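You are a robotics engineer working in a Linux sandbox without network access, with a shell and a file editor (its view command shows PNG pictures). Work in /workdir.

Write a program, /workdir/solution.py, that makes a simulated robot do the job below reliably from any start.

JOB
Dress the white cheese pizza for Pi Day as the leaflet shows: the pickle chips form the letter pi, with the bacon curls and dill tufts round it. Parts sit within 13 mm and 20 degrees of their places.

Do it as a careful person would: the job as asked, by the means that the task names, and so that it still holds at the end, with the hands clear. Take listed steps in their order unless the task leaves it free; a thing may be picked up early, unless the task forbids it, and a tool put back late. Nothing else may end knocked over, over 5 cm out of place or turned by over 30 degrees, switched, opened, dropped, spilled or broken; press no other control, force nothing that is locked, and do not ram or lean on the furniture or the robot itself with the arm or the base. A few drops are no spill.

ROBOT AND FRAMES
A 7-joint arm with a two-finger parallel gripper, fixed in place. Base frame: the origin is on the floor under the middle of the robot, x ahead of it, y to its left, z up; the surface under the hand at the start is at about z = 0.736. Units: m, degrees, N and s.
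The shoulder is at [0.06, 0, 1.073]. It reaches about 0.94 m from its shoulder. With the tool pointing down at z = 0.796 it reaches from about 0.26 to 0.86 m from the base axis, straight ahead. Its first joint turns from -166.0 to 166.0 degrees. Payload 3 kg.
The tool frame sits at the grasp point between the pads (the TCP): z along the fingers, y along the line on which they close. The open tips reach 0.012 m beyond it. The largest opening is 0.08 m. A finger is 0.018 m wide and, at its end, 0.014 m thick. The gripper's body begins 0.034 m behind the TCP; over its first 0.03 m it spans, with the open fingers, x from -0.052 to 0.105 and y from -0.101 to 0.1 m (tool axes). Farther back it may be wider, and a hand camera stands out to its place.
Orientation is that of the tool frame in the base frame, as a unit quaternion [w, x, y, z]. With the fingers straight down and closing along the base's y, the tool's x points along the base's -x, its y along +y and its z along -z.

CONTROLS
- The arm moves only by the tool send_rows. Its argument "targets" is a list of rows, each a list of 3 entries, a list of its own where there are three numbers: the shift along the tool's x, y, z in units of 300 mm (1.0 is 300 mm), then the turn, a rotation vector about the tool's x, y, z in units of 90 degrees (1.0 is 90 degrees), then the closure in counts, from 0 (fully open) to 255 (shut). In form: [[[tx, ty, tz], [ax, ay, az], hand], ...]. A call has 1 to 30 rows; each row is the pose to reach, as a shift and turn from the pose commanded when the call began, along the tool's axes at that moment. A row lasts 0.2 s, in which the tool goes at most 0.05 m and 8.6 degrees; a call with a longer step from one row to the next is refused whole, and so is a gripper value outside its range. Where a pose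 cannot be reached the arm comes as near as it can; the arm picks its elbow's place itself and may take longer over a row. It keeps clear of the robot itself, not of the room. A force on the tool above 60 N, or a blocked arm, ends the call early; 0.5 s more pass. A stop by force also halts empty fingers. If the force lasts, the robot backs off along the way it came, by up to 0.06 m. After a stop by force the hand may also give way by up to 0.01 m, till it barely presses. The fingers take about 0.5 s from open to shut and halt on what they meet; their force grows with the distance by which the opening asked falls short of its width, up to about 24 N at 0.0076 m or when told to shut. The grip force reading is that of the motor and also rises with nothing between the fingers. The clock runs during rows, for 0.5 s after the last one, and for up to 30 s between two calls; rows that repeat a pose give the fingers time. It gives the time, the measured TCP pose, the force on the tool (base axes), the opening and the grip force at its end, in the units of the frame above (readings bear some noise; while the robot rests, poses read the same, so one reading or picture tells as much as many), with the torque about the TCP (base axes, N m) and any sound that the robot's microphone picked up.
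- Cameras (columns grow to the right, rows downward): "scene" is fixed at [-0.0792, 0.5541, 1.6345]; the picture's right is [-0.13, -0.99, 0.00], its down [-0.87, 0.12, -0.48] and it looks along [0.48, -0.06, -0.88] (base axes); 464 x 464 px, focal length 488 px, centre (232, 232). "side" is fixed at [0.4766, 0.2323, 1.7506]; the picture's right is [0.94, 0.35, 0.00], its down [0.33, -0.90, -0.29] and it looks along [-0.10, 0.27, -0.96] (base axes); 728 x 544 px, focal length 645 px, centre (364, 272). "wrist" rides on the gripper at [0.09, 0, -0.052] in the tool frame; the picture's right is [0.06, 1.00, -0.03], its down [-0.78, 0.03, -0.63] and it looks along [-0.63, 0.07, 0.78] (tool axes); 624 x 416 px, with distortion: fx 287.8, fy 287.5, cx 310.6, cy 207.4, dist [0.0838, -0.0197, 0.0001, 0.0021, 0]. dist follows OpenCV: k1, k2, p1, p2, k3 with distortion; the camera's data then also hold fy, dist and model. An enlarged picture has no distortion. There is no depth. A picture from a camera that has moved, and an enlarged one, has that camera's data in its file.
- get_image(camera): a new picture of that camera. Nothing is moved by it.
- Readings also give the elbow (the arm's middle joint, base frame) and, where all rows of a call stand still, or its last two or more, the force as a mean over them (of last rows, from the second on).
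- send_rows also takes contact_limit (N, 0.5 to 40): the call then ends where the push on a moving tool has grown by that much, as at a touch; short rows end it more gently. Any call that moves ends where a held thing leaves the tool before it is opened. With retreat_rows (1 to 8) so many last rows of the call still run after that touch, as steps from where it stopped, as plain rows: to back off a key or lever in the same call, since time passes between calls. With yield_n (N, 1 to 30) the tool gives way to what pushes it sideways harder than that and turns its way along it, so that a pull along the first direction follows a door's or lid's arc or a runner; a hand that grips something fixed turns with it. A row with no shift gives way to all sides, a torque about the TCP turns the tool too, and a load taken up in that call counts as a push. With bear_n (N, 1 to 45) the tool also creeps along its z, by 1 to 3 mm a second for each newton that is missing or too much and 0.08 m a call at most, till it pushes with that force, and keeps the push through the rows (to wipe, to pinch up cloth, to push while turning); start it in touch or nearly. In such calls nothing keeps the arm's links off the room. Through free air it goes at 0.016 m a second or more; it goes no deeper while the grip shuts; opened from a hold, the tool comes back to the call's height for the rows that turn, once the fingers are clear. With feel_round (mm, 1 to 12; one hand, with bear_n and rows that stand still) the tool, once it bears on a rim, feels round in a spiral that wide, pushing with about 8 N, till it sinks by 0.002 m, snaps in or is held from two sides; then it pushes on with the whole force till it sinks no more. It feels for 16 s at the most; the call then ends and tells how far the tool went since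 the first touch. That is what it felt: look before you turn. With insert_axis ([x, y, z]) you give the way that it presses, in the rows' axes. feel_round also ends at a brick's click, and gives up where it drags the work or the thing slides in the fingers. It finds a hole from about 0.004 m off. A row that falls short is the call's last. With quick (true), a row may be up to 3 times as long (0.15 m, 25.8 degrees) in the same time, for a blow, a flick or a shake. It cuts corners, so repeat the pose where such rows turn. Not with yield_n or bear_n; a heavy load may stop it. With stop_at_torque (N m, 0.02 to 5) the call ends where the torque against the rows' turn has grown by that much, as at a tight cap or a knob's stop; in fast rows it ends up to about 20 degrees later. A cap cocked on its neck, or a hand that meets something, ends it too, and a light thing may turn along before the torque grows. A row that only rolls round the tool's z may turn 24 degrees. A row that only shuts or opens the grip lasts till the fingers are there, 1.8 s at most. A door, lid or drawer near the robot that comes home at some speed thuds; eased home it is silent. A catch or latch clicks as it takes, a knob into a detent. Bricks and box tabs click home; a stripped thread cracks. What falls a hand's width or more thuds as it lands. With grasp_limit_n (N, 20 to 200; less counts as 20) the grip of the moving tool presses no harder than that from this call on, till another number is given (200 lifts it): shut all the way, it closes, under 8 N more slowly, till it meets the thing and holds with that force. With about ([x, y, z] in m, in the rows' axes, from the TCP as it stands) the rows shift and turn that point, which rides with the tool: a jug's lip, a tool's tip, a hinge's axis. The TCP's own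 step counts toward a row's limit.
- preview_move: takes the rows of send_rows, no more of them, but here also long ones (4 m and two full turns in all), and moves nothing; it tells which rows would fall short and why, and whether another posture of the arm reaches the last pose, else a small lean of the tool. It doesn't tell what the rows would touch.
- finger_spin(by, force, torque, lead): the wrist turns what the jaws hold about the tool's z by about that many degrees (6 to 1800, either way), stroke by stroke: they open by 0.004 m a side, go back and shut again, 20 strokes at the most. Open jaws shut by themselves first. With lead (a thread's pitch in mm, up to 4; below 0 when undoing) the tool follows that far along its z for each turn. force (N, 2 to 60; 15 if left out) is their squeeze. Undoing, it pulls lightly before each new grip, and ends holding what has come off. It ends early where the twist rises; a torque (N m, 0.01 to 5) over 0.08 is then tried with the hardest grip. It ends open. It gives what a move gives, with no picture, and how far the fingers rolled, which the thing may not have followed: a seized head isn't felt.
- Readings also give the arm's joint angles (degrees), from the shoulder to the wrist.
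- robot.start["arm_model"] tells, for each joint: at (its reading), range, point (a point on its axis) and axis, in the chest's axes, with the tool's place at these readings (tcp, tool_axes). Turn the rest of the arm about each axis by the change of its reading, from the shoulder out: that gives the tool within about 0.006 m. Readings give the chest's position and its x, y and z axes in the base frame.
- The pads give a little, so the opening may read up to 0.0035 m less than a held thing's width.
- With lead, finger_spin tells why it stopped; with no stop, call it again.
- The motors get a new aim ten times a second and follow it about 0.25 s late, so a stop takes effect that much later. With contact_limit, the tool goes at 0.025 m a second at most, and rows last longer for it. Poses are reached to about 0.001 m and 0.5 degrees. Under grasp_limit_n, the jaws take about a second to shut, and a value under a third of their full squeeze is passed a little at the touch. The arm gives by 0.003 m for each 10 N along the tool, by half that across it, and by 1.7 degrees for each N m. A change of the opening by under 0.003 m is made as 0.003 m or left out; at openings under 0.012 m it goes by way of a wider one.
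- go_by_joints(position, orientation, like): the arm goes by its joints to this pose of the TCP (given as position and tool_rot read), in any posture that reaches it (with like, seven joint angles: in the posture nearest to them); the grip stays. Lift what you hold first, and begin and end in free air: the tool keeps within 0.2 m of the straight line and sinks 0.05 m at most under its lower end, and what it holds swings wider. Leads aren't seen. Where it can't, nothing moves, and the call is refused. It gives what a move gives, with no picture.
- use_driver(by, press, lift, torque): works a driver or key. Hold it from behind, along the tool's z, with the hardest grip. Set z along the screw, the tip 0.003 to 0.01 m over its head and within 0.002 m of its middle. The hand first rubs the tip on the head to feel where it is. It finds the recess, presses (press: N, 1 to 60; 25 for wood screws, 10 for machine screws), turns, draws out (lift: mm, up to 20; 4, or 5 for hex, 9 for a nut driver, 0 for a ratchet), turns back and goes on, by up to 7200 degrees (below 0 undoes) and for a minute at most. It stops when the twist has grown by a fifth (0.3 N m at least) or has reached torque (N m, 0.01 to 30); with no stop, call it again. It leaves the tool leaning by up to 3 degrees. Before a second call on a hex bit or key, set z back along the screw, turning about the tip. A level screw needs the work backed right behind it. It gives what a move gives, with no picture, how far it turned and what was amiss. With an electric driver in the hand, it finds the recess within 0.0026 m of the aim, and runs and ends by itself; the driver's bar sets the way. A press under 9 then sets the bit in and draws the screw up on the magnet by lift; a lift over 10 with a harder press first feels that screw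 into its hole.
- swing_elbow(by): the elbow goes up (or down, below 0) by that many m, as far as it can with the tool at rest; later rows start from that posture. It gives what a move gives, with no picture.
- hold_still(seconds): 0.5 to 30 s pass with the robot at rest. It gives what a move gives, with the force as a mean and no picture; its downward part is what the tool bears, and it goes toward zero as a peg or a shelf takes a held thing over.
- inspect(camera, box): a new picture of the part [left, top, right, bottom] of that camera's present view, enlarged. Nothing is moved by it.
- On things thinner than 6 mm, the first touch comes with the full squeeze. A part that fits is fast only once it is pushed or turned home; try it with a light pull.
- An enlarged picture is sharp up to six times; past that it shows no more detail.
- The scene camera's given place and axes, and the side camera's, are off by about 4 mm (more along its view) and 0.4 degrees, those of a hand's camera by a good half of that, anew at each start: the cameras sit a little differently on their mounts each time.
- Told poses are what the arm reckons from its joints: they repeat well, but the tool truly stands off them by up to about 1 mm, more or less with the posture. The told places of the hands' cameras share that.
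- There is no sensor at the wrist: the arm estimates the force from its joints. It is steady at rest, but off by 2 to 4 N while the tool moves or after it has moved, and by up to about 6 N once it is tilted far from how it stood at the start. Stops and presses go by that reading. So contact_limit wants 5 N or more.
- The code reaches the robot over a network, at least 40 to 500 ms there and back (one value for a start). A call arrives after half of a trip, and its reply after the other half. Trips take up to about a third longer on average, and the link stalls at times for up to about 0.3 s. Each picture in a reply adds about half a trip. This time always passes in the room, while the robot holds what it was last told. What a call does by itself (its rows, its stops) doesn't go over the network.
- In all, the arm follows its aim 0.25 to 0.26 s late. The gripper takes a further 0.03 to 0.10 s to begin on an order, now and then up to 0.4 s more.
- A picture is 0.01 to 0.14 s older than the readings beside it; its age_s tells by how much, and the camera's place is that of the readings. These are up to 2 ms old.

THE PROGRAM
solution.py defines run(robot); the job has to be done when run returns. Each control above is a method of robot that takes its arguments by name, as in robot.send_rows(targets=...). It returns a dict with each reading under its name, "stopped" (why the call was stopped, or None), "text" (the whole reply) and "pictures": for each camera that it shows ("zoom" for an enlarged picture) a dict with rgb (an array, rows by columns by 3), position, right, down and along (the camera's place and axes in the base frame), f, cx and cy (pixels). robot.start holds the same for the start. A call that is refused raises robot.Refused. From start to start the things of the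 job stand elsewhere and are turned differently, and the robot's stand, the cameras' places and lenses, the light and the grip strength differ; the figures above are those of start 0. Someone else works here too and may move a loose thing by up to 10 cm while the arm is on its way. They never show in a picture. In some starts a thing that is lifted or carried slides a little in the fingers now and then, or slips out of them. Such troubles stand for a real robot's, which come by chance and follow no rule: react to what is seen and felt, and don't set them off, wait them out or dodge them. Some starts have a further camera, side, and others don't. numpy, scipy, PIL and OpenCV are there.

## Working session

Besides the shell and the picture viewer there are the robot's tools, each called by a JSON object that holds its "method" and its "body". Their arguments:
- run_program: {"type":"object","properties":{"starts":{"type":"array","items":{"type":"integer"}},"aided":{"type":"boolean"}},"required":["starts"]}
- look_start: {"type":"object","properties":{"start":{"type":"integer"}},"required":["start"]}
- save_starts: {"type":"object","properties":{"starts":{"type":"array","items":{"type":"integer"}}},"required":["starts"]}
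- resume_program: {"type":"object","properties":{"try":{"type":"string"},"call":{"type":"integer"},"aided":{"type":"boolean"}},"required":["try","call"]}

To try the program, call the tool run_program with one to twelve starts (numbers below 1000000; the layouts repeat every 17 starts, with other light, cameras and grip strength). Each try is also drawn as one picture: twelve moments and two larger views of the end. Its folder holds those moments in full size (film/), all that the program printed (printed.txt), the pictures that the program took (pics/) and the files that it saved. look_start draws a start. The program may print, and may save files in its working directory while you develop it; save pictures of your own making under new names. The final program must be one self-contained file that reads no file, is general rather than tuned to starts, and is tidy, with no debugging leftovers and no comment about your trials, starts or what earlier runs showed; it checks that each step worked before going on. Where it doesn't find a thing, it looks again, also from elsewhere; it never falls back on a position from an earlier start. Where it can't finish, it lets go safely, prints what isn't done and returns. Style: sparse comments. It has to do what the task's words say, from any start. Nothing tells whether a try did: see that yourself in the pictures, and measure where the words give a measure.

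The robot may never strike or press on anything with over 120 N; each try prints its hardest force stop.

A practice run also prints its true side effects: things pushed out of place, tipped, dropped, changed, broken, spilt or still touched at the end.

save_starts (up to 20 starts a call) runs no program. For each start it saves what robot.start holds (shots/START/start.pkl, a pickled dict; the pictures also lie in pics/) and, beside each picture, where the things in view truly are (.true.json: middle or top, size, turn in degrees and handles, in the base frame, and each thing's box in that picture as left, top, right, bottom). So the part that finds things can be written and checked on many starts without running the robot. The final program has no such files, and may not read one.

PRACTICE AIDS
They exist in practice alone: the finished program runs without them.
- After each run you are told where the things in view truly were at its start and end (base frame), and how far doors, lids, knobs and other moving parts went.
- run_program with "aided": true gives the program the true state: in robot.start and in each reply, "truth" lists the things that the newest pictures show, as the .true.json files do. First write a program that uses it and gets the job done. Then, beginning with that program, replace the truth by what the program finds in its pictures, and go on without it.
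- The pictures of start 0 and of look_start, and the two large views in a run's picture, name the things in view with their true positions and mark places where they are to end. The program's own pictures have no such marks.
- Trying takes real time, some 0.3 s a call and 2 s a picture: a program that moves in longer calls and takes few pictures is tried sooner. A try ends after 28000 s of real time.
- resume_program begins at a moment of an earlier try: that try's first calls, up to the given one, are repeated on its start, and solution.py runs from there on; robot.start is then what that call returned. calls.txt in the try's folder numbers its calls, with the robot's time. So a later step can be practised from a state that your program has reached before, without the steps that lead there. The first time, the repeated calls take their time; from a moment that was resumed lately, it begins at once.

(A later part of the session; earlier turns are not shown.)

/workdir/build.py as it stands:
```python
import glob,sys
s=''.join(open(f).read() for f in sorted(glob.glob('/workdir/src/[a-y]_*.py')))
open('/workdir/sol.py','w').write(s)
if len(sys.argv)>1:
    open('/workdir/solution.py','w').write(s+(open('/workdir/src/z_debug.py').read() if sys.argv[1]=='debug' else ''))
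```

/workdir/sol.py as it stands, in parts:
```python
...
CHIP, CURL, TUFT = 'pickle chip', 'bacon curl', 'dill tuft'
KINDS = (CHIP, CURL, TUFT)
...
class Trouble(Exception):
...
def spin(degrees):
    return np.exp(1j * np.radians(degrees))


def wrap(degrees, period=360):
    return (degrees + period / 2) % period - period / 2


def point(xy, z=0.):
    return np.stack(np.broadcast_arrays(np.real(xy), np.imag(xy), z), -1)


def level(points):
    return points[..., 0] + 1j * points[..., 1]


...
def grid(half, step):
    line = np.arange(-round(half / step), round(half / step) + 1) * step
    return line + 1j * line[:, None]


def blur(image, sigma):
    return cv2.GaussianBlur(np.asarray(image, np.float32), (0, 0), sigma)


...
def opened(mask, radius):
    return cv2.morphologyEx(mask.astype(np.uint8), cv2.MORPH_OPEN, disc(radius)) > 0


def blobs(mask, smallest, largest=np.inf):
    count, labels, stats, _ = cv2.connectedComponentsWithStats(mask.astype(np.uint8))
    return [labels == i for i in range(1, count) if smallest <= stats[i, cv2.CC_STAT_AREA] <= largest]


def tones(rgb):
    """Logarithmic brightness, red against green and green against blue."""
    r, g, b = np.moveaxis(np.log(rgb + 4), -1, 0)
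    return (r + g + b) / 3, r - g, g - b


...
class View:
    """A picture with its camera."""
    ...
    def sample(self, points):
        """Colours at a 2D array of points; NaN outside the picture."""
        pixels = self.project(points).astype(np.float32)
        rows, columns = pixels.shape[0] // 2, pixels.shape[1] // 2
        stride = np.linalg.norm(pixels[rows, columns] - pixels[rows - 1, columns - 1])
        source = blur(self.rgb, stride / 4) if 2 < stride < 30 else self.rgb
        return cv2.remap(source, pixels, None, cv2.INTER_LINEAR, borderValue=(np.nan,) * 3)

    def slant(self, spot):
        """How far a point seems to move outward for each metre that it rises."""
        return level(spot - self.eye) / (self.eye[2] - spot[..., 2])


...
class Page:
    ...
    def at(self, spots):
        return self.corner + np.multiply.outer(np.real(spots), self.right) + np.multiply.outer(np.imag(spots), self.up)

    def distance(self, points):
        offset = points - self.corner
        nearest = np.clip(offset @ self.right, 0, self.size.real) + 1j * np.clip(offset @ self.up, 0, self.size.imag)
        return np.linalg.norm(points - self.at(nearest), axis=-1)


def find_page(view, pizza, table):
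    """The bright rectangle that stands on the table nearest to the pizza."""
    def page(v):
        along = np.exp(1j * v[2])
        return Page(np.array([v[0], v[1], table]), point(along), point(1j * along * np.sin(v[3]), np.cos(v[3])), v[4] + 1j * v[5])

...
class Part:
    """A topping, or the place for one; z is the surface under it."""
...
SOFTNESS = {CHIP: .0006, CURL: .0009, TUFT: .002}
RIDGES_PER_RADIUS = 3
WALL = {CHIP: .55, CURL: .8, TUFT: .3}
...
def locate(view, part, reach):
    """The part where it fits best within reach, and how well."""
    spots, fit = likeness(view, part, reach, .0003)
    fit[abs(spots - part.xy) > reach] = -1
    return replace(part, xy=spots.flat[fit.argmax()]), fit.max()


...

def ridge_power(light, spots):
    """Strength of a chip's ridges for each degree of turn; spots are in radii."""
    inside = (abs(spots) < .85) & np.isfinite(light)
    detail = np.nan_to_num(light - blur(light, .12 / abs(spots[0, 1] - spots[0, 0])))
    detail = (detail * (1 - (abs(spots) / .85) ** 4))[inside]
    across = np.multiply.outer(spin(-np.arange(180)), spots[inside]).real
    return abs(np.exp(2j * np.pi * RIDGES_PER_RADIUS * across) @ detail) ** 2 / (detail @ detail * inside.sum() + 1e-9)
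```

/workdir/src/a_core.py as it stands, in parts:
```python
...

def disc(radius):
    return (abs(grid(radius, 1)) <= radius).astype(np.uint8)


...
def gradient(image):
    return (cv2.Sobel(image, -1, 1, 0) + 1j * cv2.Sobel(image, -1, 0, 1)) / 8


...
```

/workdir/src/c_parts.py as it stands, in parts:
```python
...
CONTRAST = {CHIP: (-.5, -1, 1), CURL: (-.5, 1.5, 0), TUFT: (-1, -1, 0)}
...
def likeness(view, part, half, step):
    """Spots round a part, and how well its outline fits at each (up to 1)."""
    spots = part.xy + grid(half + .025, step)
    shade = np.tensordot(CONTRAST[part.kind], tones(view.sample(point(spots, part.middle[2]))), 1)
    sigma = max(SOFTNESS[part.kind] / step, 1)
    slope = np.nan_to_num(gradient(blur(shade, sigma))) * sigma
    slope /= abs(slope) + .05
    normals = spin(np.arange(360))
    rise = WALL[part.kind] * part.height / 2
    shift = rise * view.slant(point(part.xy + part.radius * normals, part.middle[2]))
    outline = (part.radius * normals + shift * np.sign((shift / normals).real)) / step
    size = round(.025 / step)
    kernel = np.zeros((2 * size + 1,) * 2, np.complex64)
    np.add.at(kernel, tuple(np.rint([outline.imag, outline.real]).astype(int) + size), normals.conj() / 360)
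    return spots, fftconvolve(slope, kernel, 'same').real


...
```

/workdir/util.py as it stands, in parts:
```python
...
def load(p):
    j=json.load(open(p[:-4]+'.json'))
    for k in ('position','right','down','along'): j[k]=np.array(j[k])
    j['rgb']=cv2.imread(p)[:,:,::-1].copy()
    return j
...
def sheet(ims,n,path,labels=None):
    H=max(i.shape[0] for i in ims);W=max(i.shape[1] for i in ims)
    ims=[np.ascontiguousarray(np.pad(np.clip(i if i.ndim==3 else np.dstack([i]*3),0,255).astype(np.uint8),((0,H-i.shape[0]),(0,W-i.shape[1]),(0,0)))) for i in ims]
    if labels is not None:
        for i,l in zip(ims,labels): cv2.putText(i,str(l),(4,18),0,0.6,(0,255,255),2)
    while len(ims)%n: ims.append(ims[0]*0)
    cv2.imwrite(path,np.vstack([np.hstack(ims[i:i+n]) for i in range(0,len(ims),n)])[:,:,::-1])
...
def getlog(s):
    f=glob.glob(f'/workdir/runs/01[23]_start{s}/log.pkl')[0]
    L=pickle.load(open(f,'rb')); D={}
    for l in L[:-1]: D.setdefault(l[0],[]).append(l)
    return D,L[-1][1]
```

```bash
cd /workdir && python - <<'E'
s=open('/workdir/src/c_parts.py').read()
s=s[:s.index("def ridge_power")]+'''def ridge_evidence(colours):
    """Strength of a chip's ridges for each degree of turn; colours(spots) takes spots in radii."""
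    spots = grid(1, .04)
    inside = abs(spots) < .85
    across = np.multiply.outer(spin(-np.arange(180)), spots[inside]).real
    green = np.log(colours(spots)[..., 1] + 4)
    evidence = np.zeros(180)
    for frequency in (RIDGES_PER_RADIUS, 2 * RIDGES_PER_RADIUS):
        detail = np.nan_to_num(green - blur(green, 7.5 / frequency)) * (1 - (abs(spots) / .85) ** 4)
        power = abs(np.exp(2j * np.pi * frequency * across) @ detail[inside]) ** 2
        evidence += power / (np.median(power) + 1e-9)
    return evidence


def polar(low, high, count, rays=360):
    return np.multiply.outer(spin(np.arange(rays) * 360 / rays), np.linspace(low, high, count))
'''
s=s.replace("RIDGES_PER_RADIUS = 3","RIDGES_PER_RADIUS = 2.3")
open('/workdir/src/c_parts.py','w').write(s)
E
cat > src/d_plan.py <<'E'


PLAN_PANEL = (.82, .21)
STEP_ICONS = ((.623, .854), (.946, .854), (.303, .41))


def read_order(view, page):
    """The kinds in the order of the icons on the leaflet's steps."""
    colours = [view.sample(page.at(page.share(*icon) + grid(.005, .001))).mean((0, 1)) for icon in STEP_ICONS]
    light, red, _ = tones(np.array(colours))
    curl = red.argmax()
    chip = max(set(range(3)) - {curl}, key=lambda i: colours[i][1])
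    return [CURL if i == curl else CHIP if i == chip else TUFT for i in range(3)]


class Plan:
    """The drawing "from above": the crust's outline and the places, in pizza radii."""

    def __init__(self, view, page):
        self.view, self.page = view, page
        self.centre, self.scale = page.share(*PLAN_PANEL), page.size.real / 8
        spots = grid(1.3, .01)
        yellow = blur(np.nan_to_num(tones(self.colours(spots))[2]), 1.5)
        paper, dough = np.median(yellow[abs(abs(spots) - 1.2) < .05]), np.median(yellow[abs(spots) < .8])
        drawn = ndimage.binary_fill_holes(yellow > .6 * paper + .4 * dough)
        discs = [b for b in blobs(opened(drawn, 10), 2e4, 4.5e4) if b[len(b) // 2, len(b) // 2]]
        if not discs:
            raise Trouble('no plan was found on the leaflet')
        self.centre += self.scale * spots[discs[0]].mean()
        self.scale *= .01 * np.sqrt(discs[0].sum() / np.pi)

        rays = polar(.93, 1.07, 100)
        rise = ndimage.gaussian_filter(self.colours(rays)[..., 2], (.5, 3), order=(0, 1), mode=('wrap', 'nearest'))
        rim = ndimage.median_filter(abs(rays[0])[np.nan_to_num(rise).argmax(1)], 3, mode='wrap')
        self.outline = ndimage.gaussian_filter1d(rim / rim.mean(), .7, mode='wrap')
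        self.scale *= rim.mean()
        self.places = self.read_places()

    def colours(self, spots):
        return self.view.sample(self.page.at(self.centre + self.scale * spots))

    def read_places(self):
        step = .003
        spots = grid(.8, step)
        rgb = blur(np.nan_to_num(self.colours(spots)), 1)
        dough = np.median(rgb[abs(spots) < .8], 0)
        _, red, yellow = tones(rgb / dough * 150)
        ink = ndimage.binary_fill_holes(rgb[..., 0] < .75 * dough[0]) & (abs(spots) < .8)
        depth = blur(ndimage.distance_transform_edt(ink), 1) * step
        places = []
        for peak in zip(*np.nonzero((depth == ndimage.maximum_filter(depth, 41)) & (depth > .045))):
            reach = abs(spots - spots[peak]) / depth[peak]
            if np.median(yellow[reach < .7]) > .05:
                kind, body = CHIP, ink & (reach < 1.06)
            else:
                body = ink & (reach < 1.45)
                rim = ink[abs(reach * depth[peak] - step * np.sqrt(body.sum() / np.pi) * 1.13) < step]
                kind = TUFT if rim.mean() > .1 else CURL
            places.append(Part(kind, spots[body].mean(), 0, step * np.sqrt(body.sum() / np.pi)))
            places[-1].dbg=(np.median(yellow[reach < .7]),np.median(red[reach < .7]),rim.mean() if kind!=CHIP else 0,depth[peak]/places[-1].radius, rgb[(reach>.25)&(reach<.5)].mean()/rgb[(reach>.55)&(reach<.8)].mean())
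        return places
E
python - <<'E'
s=open('/workdir/src/b_leaf.py').read()
s=s.replace('''    def distance(self, points):''','''    def share(self, across, up):
        return complex(across * self.size.real, up * self.size.imag)

    def distance(self, points):''')
open('/workdir/src/b_leaf.py','w').write(s)
E
python build.py; cat > t7.py <<'E'
import util,time,pickle,numpy as np
from sol import *
np.set_printoptions(precision=2,suppress=True,linewidth=200)
ims=[];M=pickle.load(open('mounts.pkl','rb'));PL={}
for s in range(17,33):
    D,info=util.getlog(s); t=time.time()
    v=View(D['leaf'][0][1]); v.mount=M[s];p=find_page(v,level(info['P']),info['zb']-.009)
    Z=[View(l[1]) for l in D['plan']]
    for z in Z: z.mount=M[s]
    z=min(Z,key=lambda z:np.isnan(z.sample(p.at(p.share(*PLAN_PANEL)+grid(.07,.002)))).sum())
    pl=Plan(z,p);PL[s]=pl
    print(s,[k[0] for k in read_order(v,p)],*[(sum(q.kind==k for q in pl.places),np.mean([q.radius for q in pl.places if q.kind==k]).round(4),np.mean([q.dbg for q in pl.places if q.kind==k],0)) for k in KINDS],
      sum(ridge_evidence(lambda g:pl.colours(q.xy+g*q.radius*.95)) for q in pl.places if q.kind==CHIP).argmax())
    if s in (17,19,22,23,26,31):
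        im=np.nan_to_num(pl.colours(grid(1.05,.004))).astype(np.uint8)
        for q in pl.places: cv2.drawMarker(im,(round(q.xy.real/.004+262),round(q.xy.imag/.004+262)),{CHIP:(255,255,0),CURL:(255,0,0),TUFT:(0,255,255)}[q.kind],0,5)
        for q in (pl.outline*spin(np.arange(360)))[::2]: im[round(q.imag/.004+262),round(q.real/.004+262)]=(0,0,255)
        ims.append(im[::-1])
util.sheet(ims,3,'v/a.png');pickle.dump(PL,open('plans.pkl','wb'))
ref=PL[17]
print([round(max(min(abs(q.xy-r.xy) for r in ref.places) for q in pl.places)*140,1) for pl in PL.values()])
print([round(np.std(pl.outline-ref.outline)*140,2) for pl in PL.values()])
E
python t7.py 2>&1| sed 's/np.float64//g;s/array//g;s/np.float32//g'
```

```text
numpy/_core/fromnumeric.py:3860: RuntimeWarning: Mean of empty slice.
  return _methods._mean(a, axis=axis, dtype=dtype,
numpy/_core/_methods.py:144: RuntimeWarning: invalid value encountered in scalar divide
  ret = ret.dtype.type(ret / rcount)
17 ['p', 'b', 'd'] (13, (0.096), ([ 0.34, -0.23,  0.  ,  0.95,  0.99])) (6, (0.0827), ([-0.24, -0.08,  0.02,  0.87,  1.44])) (0, (nan), (nan)) 1
18 ['p', 'b', 'd'] (13, (0.0963), ([ 0.5 , -0.28,  0.  ,  0.95,  0.99])) (6, (0.083), ([-0.35, -0.1 ,  0.05,  0.84,  1.43])) (0, (nan), (nan)) 1
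19 ['p', 'b', 'd'] (13, (0.0962), ([ 0.29, -0.23,  0.  ,  0.95,  0.99])) (6, (0.0826), ([-0.27, -0.07,  0.03,  0.85,  1.38])) (0, (nan), (nan)) 1
20 ['p', 'b', 'd'] (13, (0.0962), ([ 0.48, -0.3 ,  0.  ,  0.95,  0.99])) (6, (0.0829), ([-0.35, -0.08,  0.02,  0.86,  1.44])) (0, (nan), (nan)) 1
21 ['p', 'b', 'd'] (13, (0.0967), ([ 0.36, -0.25,  0.  ,  0.95,  0.98])) (6, (0.0834), ([-0.3 , -0.07,  0.05,  0.85,  1.39])) (0, (nan), (nan)) 3
22 ['p', 'b', 'd'] (13, (0.0964), ([ 0.44, -0.26,  0.  ,  0.95,  0.99])) (6, (0.0831), ([-0.3 , -0.09,  0.03,  0.86,  1.44])) (0, (nan), (nan)) 1
23 ['p', 'b', 'd'] (13, (0.0963), ([ 0.34, -0.25,  0.  ,  0.95,  1.  ])) (6, (0.0829), ([-0.31, -0.06,  0.03,  0.85,  1.42])) (0, (nan), (nan)) 1
24 ['p', 'b', 'd'] (13, (0.0968), ([ 0.56, -0.29,  0.  ,  0.95,  0.98])) (6, (0.0838), ([-0.32, -0.12,  0.06,  0.84,  1.42])) (0, (nan), (nan)) 1
25 ['p', 'b', 'd'] (13, (0.0959), ([ 0.41, -0.23,  0.  ,  0.95,  1.  ])) (6, (0.0826), ([-0.25, -0.08,  0.03,  0.87,  1.41])) (0, (nan), (nan)) 1
26 ['p', 'b', 'd'] (13, (0.0962), ([ 0.45, -0.26,  0.  ,  0.95,  0.99])) (6, (0.0827), ([-0.31, -0.08,  0.04,  0.86,  1.41])) (0, (nan), (nan)) 1
27 ['p', 'b', 'd'] (13, (0.0965), ([ 0.49, -0.27,  0.  ,  0.95,  0.98])) (6, (0.0835), ([-0.3 , -0.1 ,  0.04,  0.85,  1.42])) (0, (nan), (nan)) 1
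28 ['p', 'b', 'd'] (13, (0.0967), ([ 0.39, -0.23,  0.  ,  0.95,  0.99])) (6, (0.0832), ([-0.27, -0.08,  0.06,  0.83,  1.41])) (0, (nan), (nan)) 1
29 ['p', 'b', 'd'] (13, (0.0967), ([ 0.3 , -0.21,  0.  ,  0.95,  0.99])) (6, (0.0835), ([-0.24, -0.07,  0.06,  0.84,  1.38])) (0, (nan), (nan)) 1
30 ['p', 'b', 'd'] (13, (0.0962), ([ 0.51, -0.3 ,  0.  ,  0.95,  0.99])) (6, (0.0827), ([-0.34, -0.1 ,  0.03,  0.85,  1.43])) (0, (nan), (nan)) 1
31 ['p', 'b', 'd'] (13, (0.097), ([ 0.38, -0.23,  0.  ,  0.95,  0.99])) (5, (0.0828), ([-0.24, -0.1 ,  0.07,  0.85,  1.28])) (1, (0.087), ([-0.23, -0.13,  0.14,  0.75,  1.66])) 1
32 ['p', 'b', 'd'] (13, (0.0963), ([ 0.41, -0.24,  0.  ,  0.95,  0.99])) (6, (0.0831), ([-0.27, -0.09,  0.04,  0.85,  1.4 ])) (0, (nan), (nan)) 1
[(0.0), (0.3), (0.2), (0.2), (0.3), (0.2), (0.3), (0.4), (0.4), (0.3), (0.4), (0.2), (0.4), (0.3), (0.5), (0.2)]
[(0.0), (0.14), (0.1), (0.12), (0.18), (0.12), (0.15), (0.19), (0.19), (0.08), (0.22), (0.12), (0.16), (0.13), (0.12), (0.11)]
```

View /workdir/v/a.png

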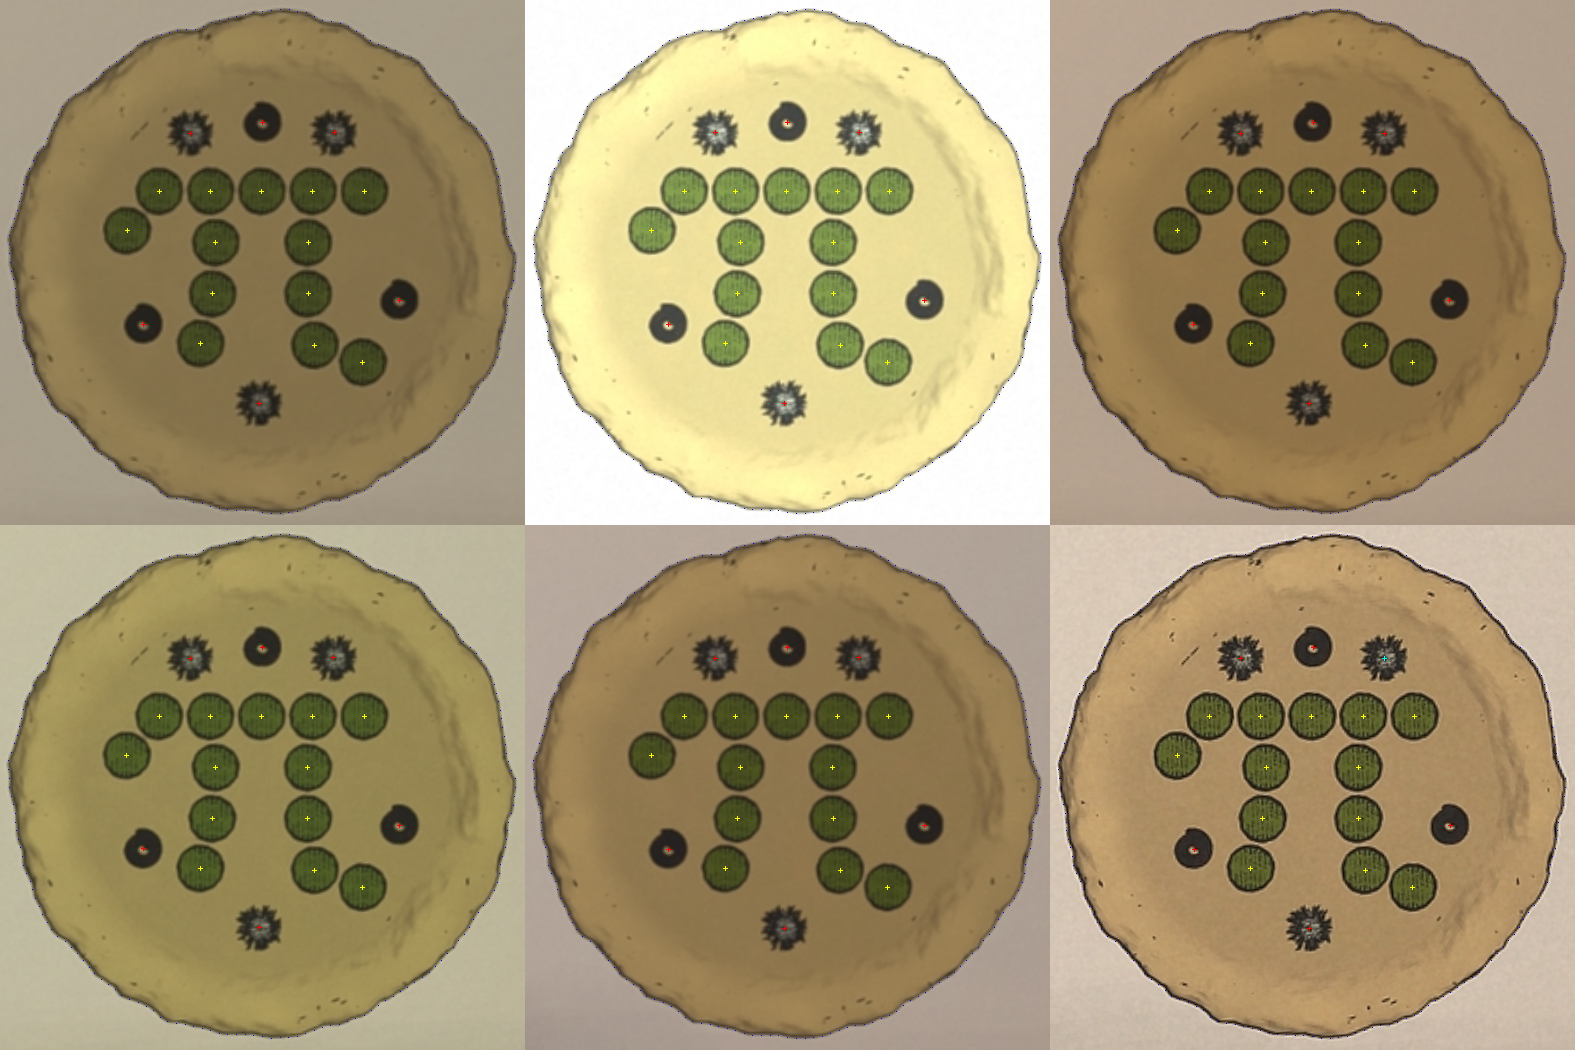

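```bash
cd /workdir && python - <<'E'
s=open('/workdir/src/d_plan.py').read()
a=s.index("        _, red, yellow = tones(rgb / dough")
s=s[:a]+'''        yellow = tones(rgb / dough * 150)[2]
        ink = ndimage.binary_fill_holes(rgb[..., 0] < .75 * dough[0]) & (abs(spots) < .8)
        depth = blur(ndimage.distance_transform_edt(ink), 1) * step
        places, cores = [], {}
        for peak in peaks(depth, 20, .045):
            reach = abs(spots - spots[peak]) / depth[peak]
            green = np.median(yellow[reach < .7]) > .05
            body = ink & (reach < (1.06 if green else 1.45))
            places.append(Part(CHIP, spots[body].mean(), 0, step * np.sqrt(body.sum() / np.pi)))
            if not green:
                cores[places[-1]] = rgb[abs(reach - .4) < .1].mean() / rgb[abs(reach - .7) < .12].mean()
        # Both dark glyphs are rings; the tuft's has the paler core.
        for place, core in cores.items():
            place.kind = TUFT if 2 * core > min(cores.values()) + max(cores.values()) else CURL
        return places

    def glyphs(self, kind):
        return [lambda spots, p=p: self.colours(p.xy + p.radius * spots) for p in self.places if p.kind == kind]

    def turn_evidence(self, kind, colours):
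        """How well a part fits its glyph, for each degree that the glyph is turned."""
        if kind == CHIP:
            return np.roll(ridge_evidence(colours), -self.ridges)
        return np.fft.irfft((fringe(colours) * self.fringes[kind].conj()).sum(1), 360)
'''
s=s.replace('''        self.places = self.read_places()
''','''        self.places = self.read_places()
        if {p.kind for p in self.places} != set(KINDS):
            raise Trouble('the plan on the leaflet could not be read')
        self.ridges = sum(map(ridge_evidence, self.glyphs(CHIP))).argmax()
        self.fringes = {kind: sum(map(fringe, self.glyphs(kind))) for kind in (CURL, TUFT)}
''')
open('/workdir/src/d_plan.py','w').write(s)
s=open('/workdir/src/a_core.py').read()
s=s.replace('''def tones(rgb):''','''def peaks(image, apart, least):
    """Indices of an image's local maxima, the highest first."""
    tops = (image == ndimage.maximum_filter(image, 2 * apart + 1)) & (image > least)
    found = []
    for index in sorted(zip(*np.nonzero(tops)), key=lambda i: -image[i]):
        if all(abs(np.subtract(index, other)).max() > apart for other in found):
            found.append(index)
    return found


def tones(rgb):''')
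open('/workdir/src/a_core.py','w').write(s)
open('/workdir/src/c_parts.py','a').write('''

def fringe(colours):
    """Angular spectrum of a dark part's ragged rim."""
    rgb = np.nan_to_num(colours(polar(.75, 1.45, 36)))
    light = rgb[..., 1] + rgb[..., 2]
    ground = ndimage.gaussian_filter1d(ndimage.median_filter(light[:, -5:].max(1), 31, mode='wrap'), 8, mode='wrap')
    ink = np.clip(light[:, :-5] / (ground[:, None] + 1), .4, .8)
    order = np.arange(60)[:, None]
    spectrum = np.fft.rfft(ink, axis=0)[:60] * np.clip((order - 1) / 8, 0, 1)
    return spectrum / (np.linalg.norm(spectrum) + 1e-9)
''')
E
python build.py; python - <<'E'
s=open('/workdir/t7.py').read().replace(",np.mean([q.dbg for q in pl.places if q.kind==k],0)","")
open('/workdir/t7.py','w').write(s)
E
python t7.py 2>&1| sed 's/np.float64//g' | head -16 | cut -c1-100 | head -5; cat > t8.py <<'E'
import util,time,pickle,numpy as np
from sol import *
M=pickle.load(open('mounts.pkl','rb'));PL=pickle.load(open('plans.pkl','rb'));ims=[]
for s in range(17,33):
    D,info=util.getlog(s);t=info['truth'];zb=info['zb'];pl=PL[s];out=[]
    R=t[0]['size'][0]/2/.094
    for l,h in zip(D['down'],D['hoverb']):
        v=View(l[1]);w=View(h[1]);v.mount=w.mount=M[s];X=l[4]
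        tr=[x for x in t if np.allclose(x['centre'],X)]
        k=CURL if tr else TUFT
        r=np.mean([q.radius for q in pl.places if q.kind==k])*R
        p,q=locate(v,Part(k,complex(level(X)),zb,r),.02); p2,q2=locate(w,p,.01)
        e=pl.turn_evidence(k,lambda g:v.sample(point(p.xy+p.radius*g,zb+p.height*(.9 if tr else .5))))*60
        a=e.argmax();sec=e[abs(wrap(np.arange(360)-a))>15].max()
        d=(p2.xy-p.xy)/np.sign(w.slant(p.middle))*1e3
        out.append(f"{k[0]} {q:.2f}/{q2:.2f} d{d.real:.1f},{d.imag:.1f} c{e.max():.2f}/{sec:.2f}"+(f" y{wrap(a-tr[0]['yaw']):.0f} e{abs(p.xy-level(X))*1e3:.1f}" if tr else ''))
        if not tr:
            im=v.sample(point(p.xy+p.radius*grid(1.5,.02)*spin(a),zb+.006));ims.append(np.nan_to_num(np.sqrt(im/np.nanpercentile(im,98))*255)[::-1])
    print(s,' | '.join(out))
util.sheet([PL[31].glyphs(TUFT)[0](grid(1.5,.02))[::-1]*1.5]+ims[:29],10,'v/a.png')
E
python t8.py
```

```text
17 ['p', 'b', 'd'] (13, (0.096)) (3, (0.0785)) (3, (0.0868)) 1
18 ['p', 'b', 'd'] (13, (0.0963)) (3, (0.0788)) (3, (0.0872)) 1
19 ['p', 'b', 'd'] (13, (0.0962)) (3, (0.0785)) (3, (0.0868)) 1
20 ['p', 'b', 'd'] (13, (0.0962)) (3, (0.0787)) (3, (0.087)) 1
21 ['p', 'b', 'd'] (13, (0.0967)) (3, (0.0792)) (3, (0.0877)) 3
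17 b 0.84/0.81 d1.1,0.5 c0.23/0.16 y3 e2.4 | b 0.84/0.79 d1.4,0.5 c0.36/0.22 y3 e1.5 | b 0.84/0.75 d0.1,1.6 c0.20/0.20 y-26 e1.7 | d 0.63/0.88 d-3.0,-0.7 c0.17/0.16 | d 0.60/0.88 d-2.8,-0.2 c0.15/0.15
18 b 0.84/0.77 d1.1,1.2 c0.20/0.18 y-60 e2.2 | b 0.84/0.81 d1.0,0.8 c0.19/0.14 y-51 e1.5 | b 0.85/0.76 d0.9,1.0 c0.19/0.16 y20 e0.9 | d 0.63/0.87 d-3.0,0.0 c0.26/0.25 | d 0.62/0.88 d-3.0,-0.1 c0.20/0.18 | d 0.65/0.88 d-3.4,0.1 c0.16/0.11
19 b 0.81/0.77 d0.9,0.3 c0.17/0.16 y86 e1.1 | b 0.81/0.78 d0.8,0.6 c0.32/0.18 y6 e0.8 | d 0.57/0.88 d-0.9,1.3 c0.37/0.20
20 b 0.84/0.83 d0.7,-0.0 c0.15/0.15 y155 e0.3 | b 0.83/0.80 d1.1,0.5 c0.21/0.17 y128 e1.5 | d 0.63/0.88 d-3.2,-1.0 c0.16/0.14
21 b 0.81/0.77 d-0.6,0.4 c0.11/0.11 y-62 e0.6 | b 0.83/0.81 d-0.1,0.3 c0.11/0.10 y7 e1.1 | d 0.61/0.89 d-1.9,2.0 c0.18/0.15 | d 0.65/0.89 d-1.5,2.2 c0.15/0.13
22 b 0.68/0.80 d-0.5,-0.5 c0.19/0.14 y-50 e0.9 | b 0.77/0.74 d-0.7,0.1 c0.21/0.20 y23 e1.2 | d 0.51/0.87 d-3.4,-1.3 c0.16/0.16
23 b 0.76/0.77 d0.7,0.1 c0.16/0.12 y-70 e1.5 | b 0.69/0.81 d0.4,-1.2 c0.16/0.11 y19 e0.7 | b 0.67/0.75 d-1.2,-0.4 c0.16/0.11 y-156 e1.6 | d 0.52/0.86 d-1.0,2.8 c0.13/0.12 | d 0.49/0.85 d-0.8,2.8 c0.20/0.18 | d 0.52/0.87 d-0.0,3.0 c0.11/0.09
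24 b 0.84/0.84 d0.6,0.9 c0.13/0.12 y-70 e1.6 | b 0.84/0.83 d0.3,1.1 c0.27/0.17 y0 e1.1 | d 0.53/0.88 d-1.7,-0.5 c0.15/0.14
25 b 0.82/0.80 d0.1,0.7 c0.16/0.15 y79 e1.1 | b 0.82/0.78 d0.3,0.1 c0.22/0.20 y81 e1.5 | b 0.83/0.80 d-0.2,0.6 c0.20/0.12 y-65 e0.7 | d 0.61/0.87 d-2.8,0.3 c0.36/0.21 | d 0.57/0.86 d-3.3,0.8 c0.52/0.34 | d 0.61/0.87 d-1.6,-0.1 c0.20/0.16
26 b 0.85/0.83 d-0.4,0.1 c0.18/0.12 y1 e0.9 | d 0.45/0.89 d-4.2,-0.9 c0.23/0.17
27 b 0.82/0.82 d0.7,0.1 c0.16/0.09 y2 e1.3 | d 0.62/0.87 d-3.1,-0.9 c0.18/0.15
28 b 0.84/0.77 d1.2,0.2 c0.15/0.14 y-1 e1.9 | b 0.83/0.74 d0.4,-0.2 c0.22/0.07 y0 e2.0 | b 0.84/0.82 d0.9,1.0 c0.20/0.20 y124 e1.8 | d 0.49/0.87 d-3.2,-1.7 c0.26/0.20 | d 0.45/0.87 d-3.6,-0.9 c0.17/0.13
29 b 0.82/0.80 d0.4,0.5 c0.16/0.08 y-104 e1.5 | b 0.82/0.78 d0.6,0.2 c0.18/0.12 y4 e1.8 | b 0.81/0.74 d1.1,0.5 c0.16/0.15 y-101 e1.9 | d 0.62/0.86 d-2.4,-0.5 c0.18/0.15 | d 0.62/0.86 d-2.4,-0.5 c0.30/0.27 | d 0.61/0.87 d-2.8,-0.4 c0.17/0.14
30 b 0.74/0.82 d0.7,0.7 c0.13/0.08 y-3 e1.2 | b 0.82/0.76 d1.6,0.2 c0.21/0.19 y-53 e1.2 | b 0.81/0.79 d1.6,0.1 c0.13/0.11 y-67 e0.9 | d 0.51/0.87 d0.8,3.7 c0.15/0.15 | d 0.50/0.87 d1.1,4.1 c0.11/0.10
31 b 0.81/0.76 d-0.9,1.3 c0.19/0.18 y3 e1.5 | d 0.51/0.87 d-1.9,1.1 c0.19/0.17
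32 b 0.86/0.80 d-0.3,-0.1 c0.16/0.14 y70 e1.1 | b 0.86/0.82 d-0.1,0.3 c0.32/0.16 y4 e1.5 | d 0.61/0.88 d-3.8,-1.1 c0.17/0.12 | d 0.61/0.89 d-3.9,-1.6 c0.15/0.14
```

View /workdir/v/a.png

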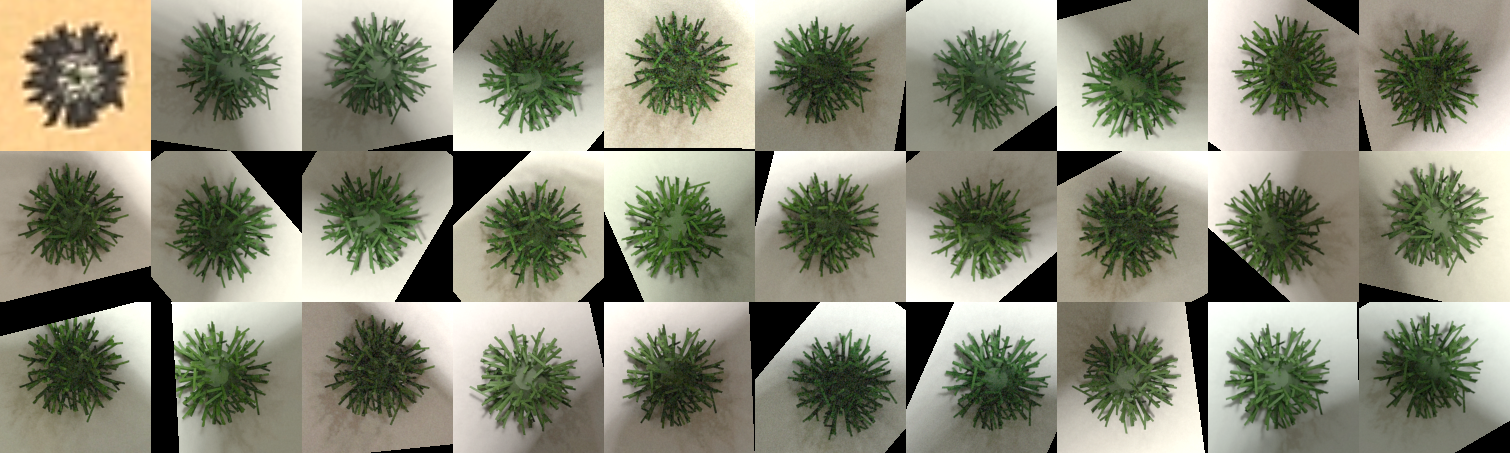

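```bash
cd /workdir && python - <<'E'
s=open('/workdir/src/c_parts.py').read()
s=s[:s.index("def fringe")]+'''def fringe(colours):
    """Angular spectrum of a dark part's ragged rim, taken round its own middle."""
    rays = polar(.6, 1.5, 46)
    middle = 0
    for _ in range(3):
        light = np.nan_to_num(colours(middle + rays)[..., 2])
        ground = ndimage.gaussian_filter1d(ndimage.median_filter(light[:, -10:].max(1), 21, mode='wrap'), 5, mode='wrap')
        ink = np.clip((.75 - light / (ground[:, None] + .1)) / .2, 0, 1)
        ink = np.maximum.accumulate(blur(ink, 1)[:, -6::-1], axis=1)
        rim = .6 + .02 * ink.sum(1)
        middle += 2 * np.mean(rim * spin(np.arange(360)))
    spectrum = np.fft.rfft(rim)[:40] * np.clip((np.arange(40) - 1) / 8, 0, 1)
    return spectrum / (np.linalg.norm(spectrum) + 1e-9)
'''
s=s.replace("slope = np.nan_to_num(gradient(blur(shade, sigma))) * sigma","slope = np.nan_to_num(gradient(smooth(shade, sigma))) * sigma")
open('/workdir/src/c_parts.py','w').write(s)
s=open('/workdir/src/a_core.py').read()
s=s.replace('''def disc(radius):''','''def smooth(image, sigma):
    """A blur that does not spread NaN."""
    known = np.isfinite(image)
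    return np.where(known, blur(np.nan_to_num(image), sigma) / (blur(known, sigma) + 1e-6), np.float32(np.nan))


def disc(radius):''')
open('/workdir/src/a_core.py','w').write(s)
s=open('/workdir/src/d_plan.py').read()
s=s.replace("np.fft.irfft((fringe(colours) * self.fringes[kind].conj()).sum(1), 360)","np.fft.irfft(fringe(colours) * self.fringes[kind].conj(), 360) * 180")
open('/workdir/src/d_plan.py','w').write(s)
E
python build.py; sed -i 's/\*60$//' t8.py; python t7.py >/dev/null; python t8.py
```

```text
17 b 0.84/0.81 d1.1,0.5 c1.64/0.95 y-71 e2.4 | b 0.84/0.79 d1.4,0.5 c2.05/1.37 y-115 e1.5 | b 0.84/0.75 d0.1,1.6 c1.52/1.14 y13 e1.7 | d 0.88/0.88 d-1.9,0.4 c1.68/1.51 | d 0.87/0.88 d-1.3,0.8 c2.32/1.66
18 b 0.84/0.77 d1.1,1.2 c1.27/1.02 y-49 e2.2 | b 0.84/0.81 d1.0,0.8 c2.07/0.49 y-129 e1.5 | b 0.85/0.76 d0.9,1.0 c1.75/0.81 y65 e0.9 | d 0.89/0.87 d-2.4,0.9 c2.17/1.20 | d 0.89/0.88 d-1.2,1.1 c1.35/1.20 | d 0.90/0.88 d-2.1,1.0 c1.75/1.18
19 b 0.81/0.77 d0.9,0.3 c1.34/1.13 y-24 e1.1 | b 0.81/0.78 d0.8,0.6 c2.34/1.47 y133 e0.8 | d 0.89/0.88 d-2.0,0.8 c1.25/1.22
20 b 0.84/0.83 d0.9,0.1 c1.60/0.68 y-19 e0.4 | b 0.83/0.81 d1.4,0.7 c1.04/1.02 y14 e1.5 | d 0.89/0.88 d-1.8,0.7 c1.53/1.24
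21 b 0.81/0.77 d-0.6,0.4 c2.06/0.90 y122 e0.6 | b 0.83/0.81 d-0.1,0.3 c1.71/1.04 y10 e1.1 | d 0.90/0.89 d-3.1,0.6 c1.26/0.78 | d 0.90/0.89 d-2.2,0.7 c1.21/0.94
22 b 0.81/0.80 d0.0,0.0 c1.57/0.84 y4 e1.1 | b 0.81/0.74 d-0.2,0.9 c1.76/0.86 y65 e0.7 | d 0.89/0.87 d-1.6,0.7 c1.03/0.76
23 b 0.80/0.77 d1.0,1.2 c1.92/0.83 y-139 e2.2 | b 0.80/0.80 d1.1,0.5 c1.46/0.62 y0 e1.8 | b 0.79/0.75 d0.3,1.2 c1.68/0.75 y-68 e2.6 | d 0.89/0.86 d-2.3,1.2 c1.11/0.77 | d 0.87/0.85 d-2.9,0.7 c0.85/0.83 | d 0.88/0.87 d-1.7,0.9 c0.84/0.68
24 b 0.84/0.84 d0.6,0.9 c1.52/1.03 y58 e1.6 | b 0.84/0.83 d0.3,1.1 c1.65/1.34 y-138 e1.1 | d 0.88/0.88 d-1.2,0.4 c0.71/0.64
25 b 0.82/0.80 d0.1,0.7 c1.52/1.21 y-166 e1.1 | b 0.82/0.78 d0.3,0.1 c1.39/0.66 y-53 e1.5 | b 0.83/0.80 d-0.2,0.6 c1.98/0.69 y-170 e0.7 | d 0.89/0.87 d-2.3,0.6 c1.31/0.95 | d 0.88/0.87 d-3.0,1.0 c1.30/1.05 | d 0.89/0.87 d-2.0,0.6 c0.79/0.77
26 b 0.89/0.83 d0.3,1.2 c1.44/0.86 y-177 e0.9 | d 0.83/0.89 d-4.5,-1.0 c1.01/0.75
27 b 0.82/0.82 d0.7,0.1 c1.95/0.86 y4 e1.3 | d 0.87/0.87 d-1.4,0.8 c2.19/1.37
28 b 0.84/0.77 d1.2,0.2 c1.82/0.71 y-96 e1.9 | b 0.83/0.74 d0.4,-0.2 c2.35/0.40 y-2 e2.0 | b 0.84/0.82 d0.9,1.0 c1.74/1.18 y-94 e1.8 | d 0.86/0.87 d-2.4,-0.6 c1.10/1.04 | d 0.83/0.87 d-3.7,-1.3 c1.10/0.99
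29 b 0.82/0.80 d0.4,0.5 c1.55/1.08 y121 e1.5 | b 0.82/0.78 d0.6,0.2 c1.62/0.85 y177 e1.8 | b 0.81/0.74 d1.1,0.5 c2.05/0.71 y-89 e1.9 | d 0.88/0.86 d-0.7,0.7 c0.93/0.70 | d 0.86/0.86 d-1.9,0.4 c2.08/1.18 | d 0.88/0.87 d-2.3,0.5 c1.09/0.90
30 b 0.74/0.82 d0.7,0.7 c1.02/0.57 y48 e1.2 | b 0.82/0.76 d1.6,0.2 c1.51/1.24 y-101 e1.2 | b 0.81/0.79 d1.6,0.1 c1.67/0.71 y-31 e0.9 | d 0.89/0.87 d-1.5,0.8 c0.85/0.80 | d 0.88/0.87 d-1.2,1.0 c1.06/1.00
31 b 0.81/0.76 d-0.9,1.3 c1.75/0.74 y-117 e1.5 | d 0.87/0.87 d-2.8,0.3 c0.88/0.64
32 b 0.86/0.80 d-0.3,-0.1 c1.16/0.68 y118 e1.1 | b 0.86/0.82 d-0.1,0.3 c1.47/1.44 y2 e1.5 | d 0.89/0.88 d-3.0,0.4 c2.10/1.84 | d 0.89/0.89 d-3.1,0.9 c1.24/1.23
```

```bash
cd /workdir && cat > t9.py <<'E'
import util,time,pickle,numpy as np
from sol import *
M=pickle.load(open('mounts.pkl','rb'));PL=pickle.load(open('plans.pkl','rb'));ims=[]
rays=polar(.6,1.5,46)
def show(c):
    im=np.nan_to_num(c(rays));light=im[...,2]
    ground = ndimage.gaussian_filter1d(ndimage.median_filter(light[:, -10:].max(1), 21, mode='wrap'), 5, mode='wrap')
    a=np.vstack([np.sqrt(im/im.max()).transpose(1,0,2)*255,np.dstack([(light/ground[:,None]).T*255]*3)])
    return cv2.resize(a.astype(np.float32),(720,110))
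for s in (18,23,31):
    D,info=util.getlog(s);t=info['truth'];zb=info['zb'];pl=PL[s];out=[]
    R=t[0]['size'][0]/2/.094
    ims+=[show(pl.glyphs(k)[0]) for k in (CURL,TUFT)]
    for l in (D['down'][0],D['down'][-1]):
        v=View(l[1]);v.mount=M[s];X=l[4]
        tr=[x for x in t if np.allclose(x['centre'],X)]
        k=CURL if tr else TUFT
        r=np.mean([q.radius for q in pl.places if q.kind==k])*R
        p,q=locate(v,Part(k,complex(level(X)),zb,r),.02)
        ims.append(show(lambda g:v.sample(point(p.xy+p.radius*g*spin(tr[0]['yaw'] if tr else 0),zb+p.height*(.9 if tr else .5)))))
util.sheet(ims,2,'v/a.png')
E
python t9.py
```

```text
/workdir/t9.py:8: RuntimeWarning: divide by zero encountered in divide
  a=np.vstack([np.sqrt(im/im.max()).transpose(1,0,2)*255,np.dstack([(light/ground[:,None]).T*255]*3)])
/workdir/t9.py:8: RuntimeWarning: invalid value encountered in divide
  a=np.vstack([np.sqrt(im/im.max()).transpose(1,0,2)*255,np.dstack([(light/ground[:,None]).T*255]*3)])
/workdir/util.py:27: RuntimeWarning: invalid value encountered in cast
  ims=[np.ascontiguousarray(np.pad(np.clip(i if i.ndim==3 else np.dstack([i]*3),0,255).astype(np.uint8),((0,H-i.shape[0]),(0,W-i.shape[1]),(0,0)))) for i in ims]
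```

View /workdir/v/a.png

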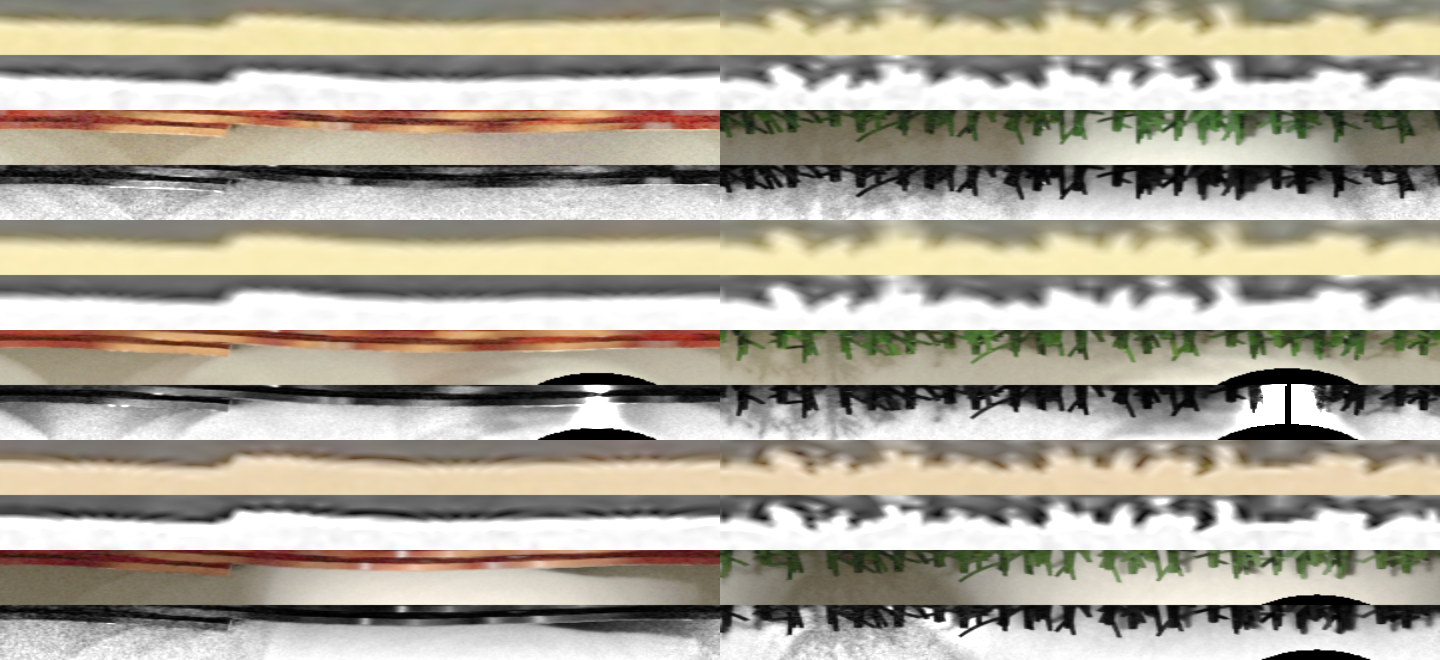

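```bash
cd /workdir && python - <<'E'
s=open('/workdir/src/c_parts.py').read()
s=s[:s.index("def fringe")]+'''def fringe(colours, contrast):
    """Angular spectrum of a part's ragged rim, taken round its own middle."""
    rays = polar(.56, 1.44, 45)
    middle = 0
    for _ in range(3):
        shade = smooth(np.tensordot(contrast, tones(colours(middle + rays)), 1), .7)
        shade[np.isnan(shade)] = np.median(np.nan_to_num(shade[:, -6:]))
        ground = ndimage.median_filter(np.median(shade[:, -6:], 1), 15, mode='wrap')[:, None]
        ink = (shade - ground) / np.maximum(np.median(shade[:, :6]) - ground, .2)
        rim = .02 * np.clip((ink[:, 8:-6] - .4) / .25, 0, 1).sum(1)
        middle += 2 * np.mean(rim * spin(np.arange(360)))
    spectrum = np.fft.rfft(rim)[:40] * np.clip((np.arange(40) - 1) / 8, 0, 1)
    return spectrum / (np.linalg.norm(spectrum) + 1e-9)
'''
open('/workdir/src/c_parts.py','w').write(s)
s=open('/workdir/src/d_plan.py').read()
s=s.replace("fringe(colours) *","fringe(colours, CONTRAST[kind]) *").replace("sum(map(fringe, self.glyphs(kind)))","np.mean([fringe(glyph, (-1, 0, 0)) for glyph in self.glyphs(kind)], 0)")
open('/workdir/src/d_plan.py','w').write(s)
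E
python build.py; python t7.py >/dev/null; python t8.py | sed -E 's/ 0\.[0-9]+\/0\.[0-9]+ d[-0-9.]+,[-0-9.]+//g; s/ e[0-9.]+//g'
```

```text
17 b c0.46/0.27 y1 | b c0.40/0.28 y1 | b c0.30/0.29 y164 | d c0.49/0.46 | d c0.59/0.44
18 b c0.35/0.35 y-152 | b c0.41/0.38 y84 | b c0.49/0.37 y154 | d c0.67/0.35 | d c0.73/0.44 | d c0.69/0.43
19 b c0.33/0.30 y34 | b c0.43/0.31 y1 | d c0.56/0.46
20 b c0.35/0.27 y86 | b c0.30/0.19 y-55 | d c0.49/0.47
21 b c0.41/0.36 y-116 | b c0.40/0.35 y32 | d c0.61/0.39 | d c0.62/0.46
22 b c0.39/0.30 y34 | b c0.36/0.35 y160 | d c0.69/0.52
23 b c0.40/0.33 y84 | b c0.32/0.31 y84 | b c0.32/0.32 y79 | d c0.69/0.38 | d c0.62/0.35 | d c0.72/0.46
24 b c0.32/0.32 y-90 | b c0.37/0.25 y-2 | d c0.50/0.46
25 b c0.39/0.37 y82 | b c0.41/0.36 y33 | b c0.36/0.36 y-59 | d c0.63/0.46 | d c0.63/0.36 | d c0.70/0.38
26 b c0.41/0.41 y139 | d c0.33/0.27
27 b c0.32/0.29 y-137 | d c0.56/0.50
28 b c0.34/0.26 y-3 | b c0.27/0.25 y-137 | b c0.49/0.31 y-1 | d c0.73/0.39 | d c0.43/0.26
29 b c0.67/0.30 y-2 | b c0.67/0.32 y-1 | b c0.53/0.39 y1 | d c0.74/0.47 | d c0.65/0.39 | d c0.67/0.39
30 b c0.54/0.39 y-54 | b c0.38/0.35 y-52 | b c0.36/0.29 y-91 | d c0.60/0.45 | d c0.65/0.41
31 b c0.57/0.31 y0 | d c0.70/0.47
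32 b c0.46/0.25 y75 | b c0.44/0.23 y0 | d c0.65/0.46 | d c0.49/0.43
```

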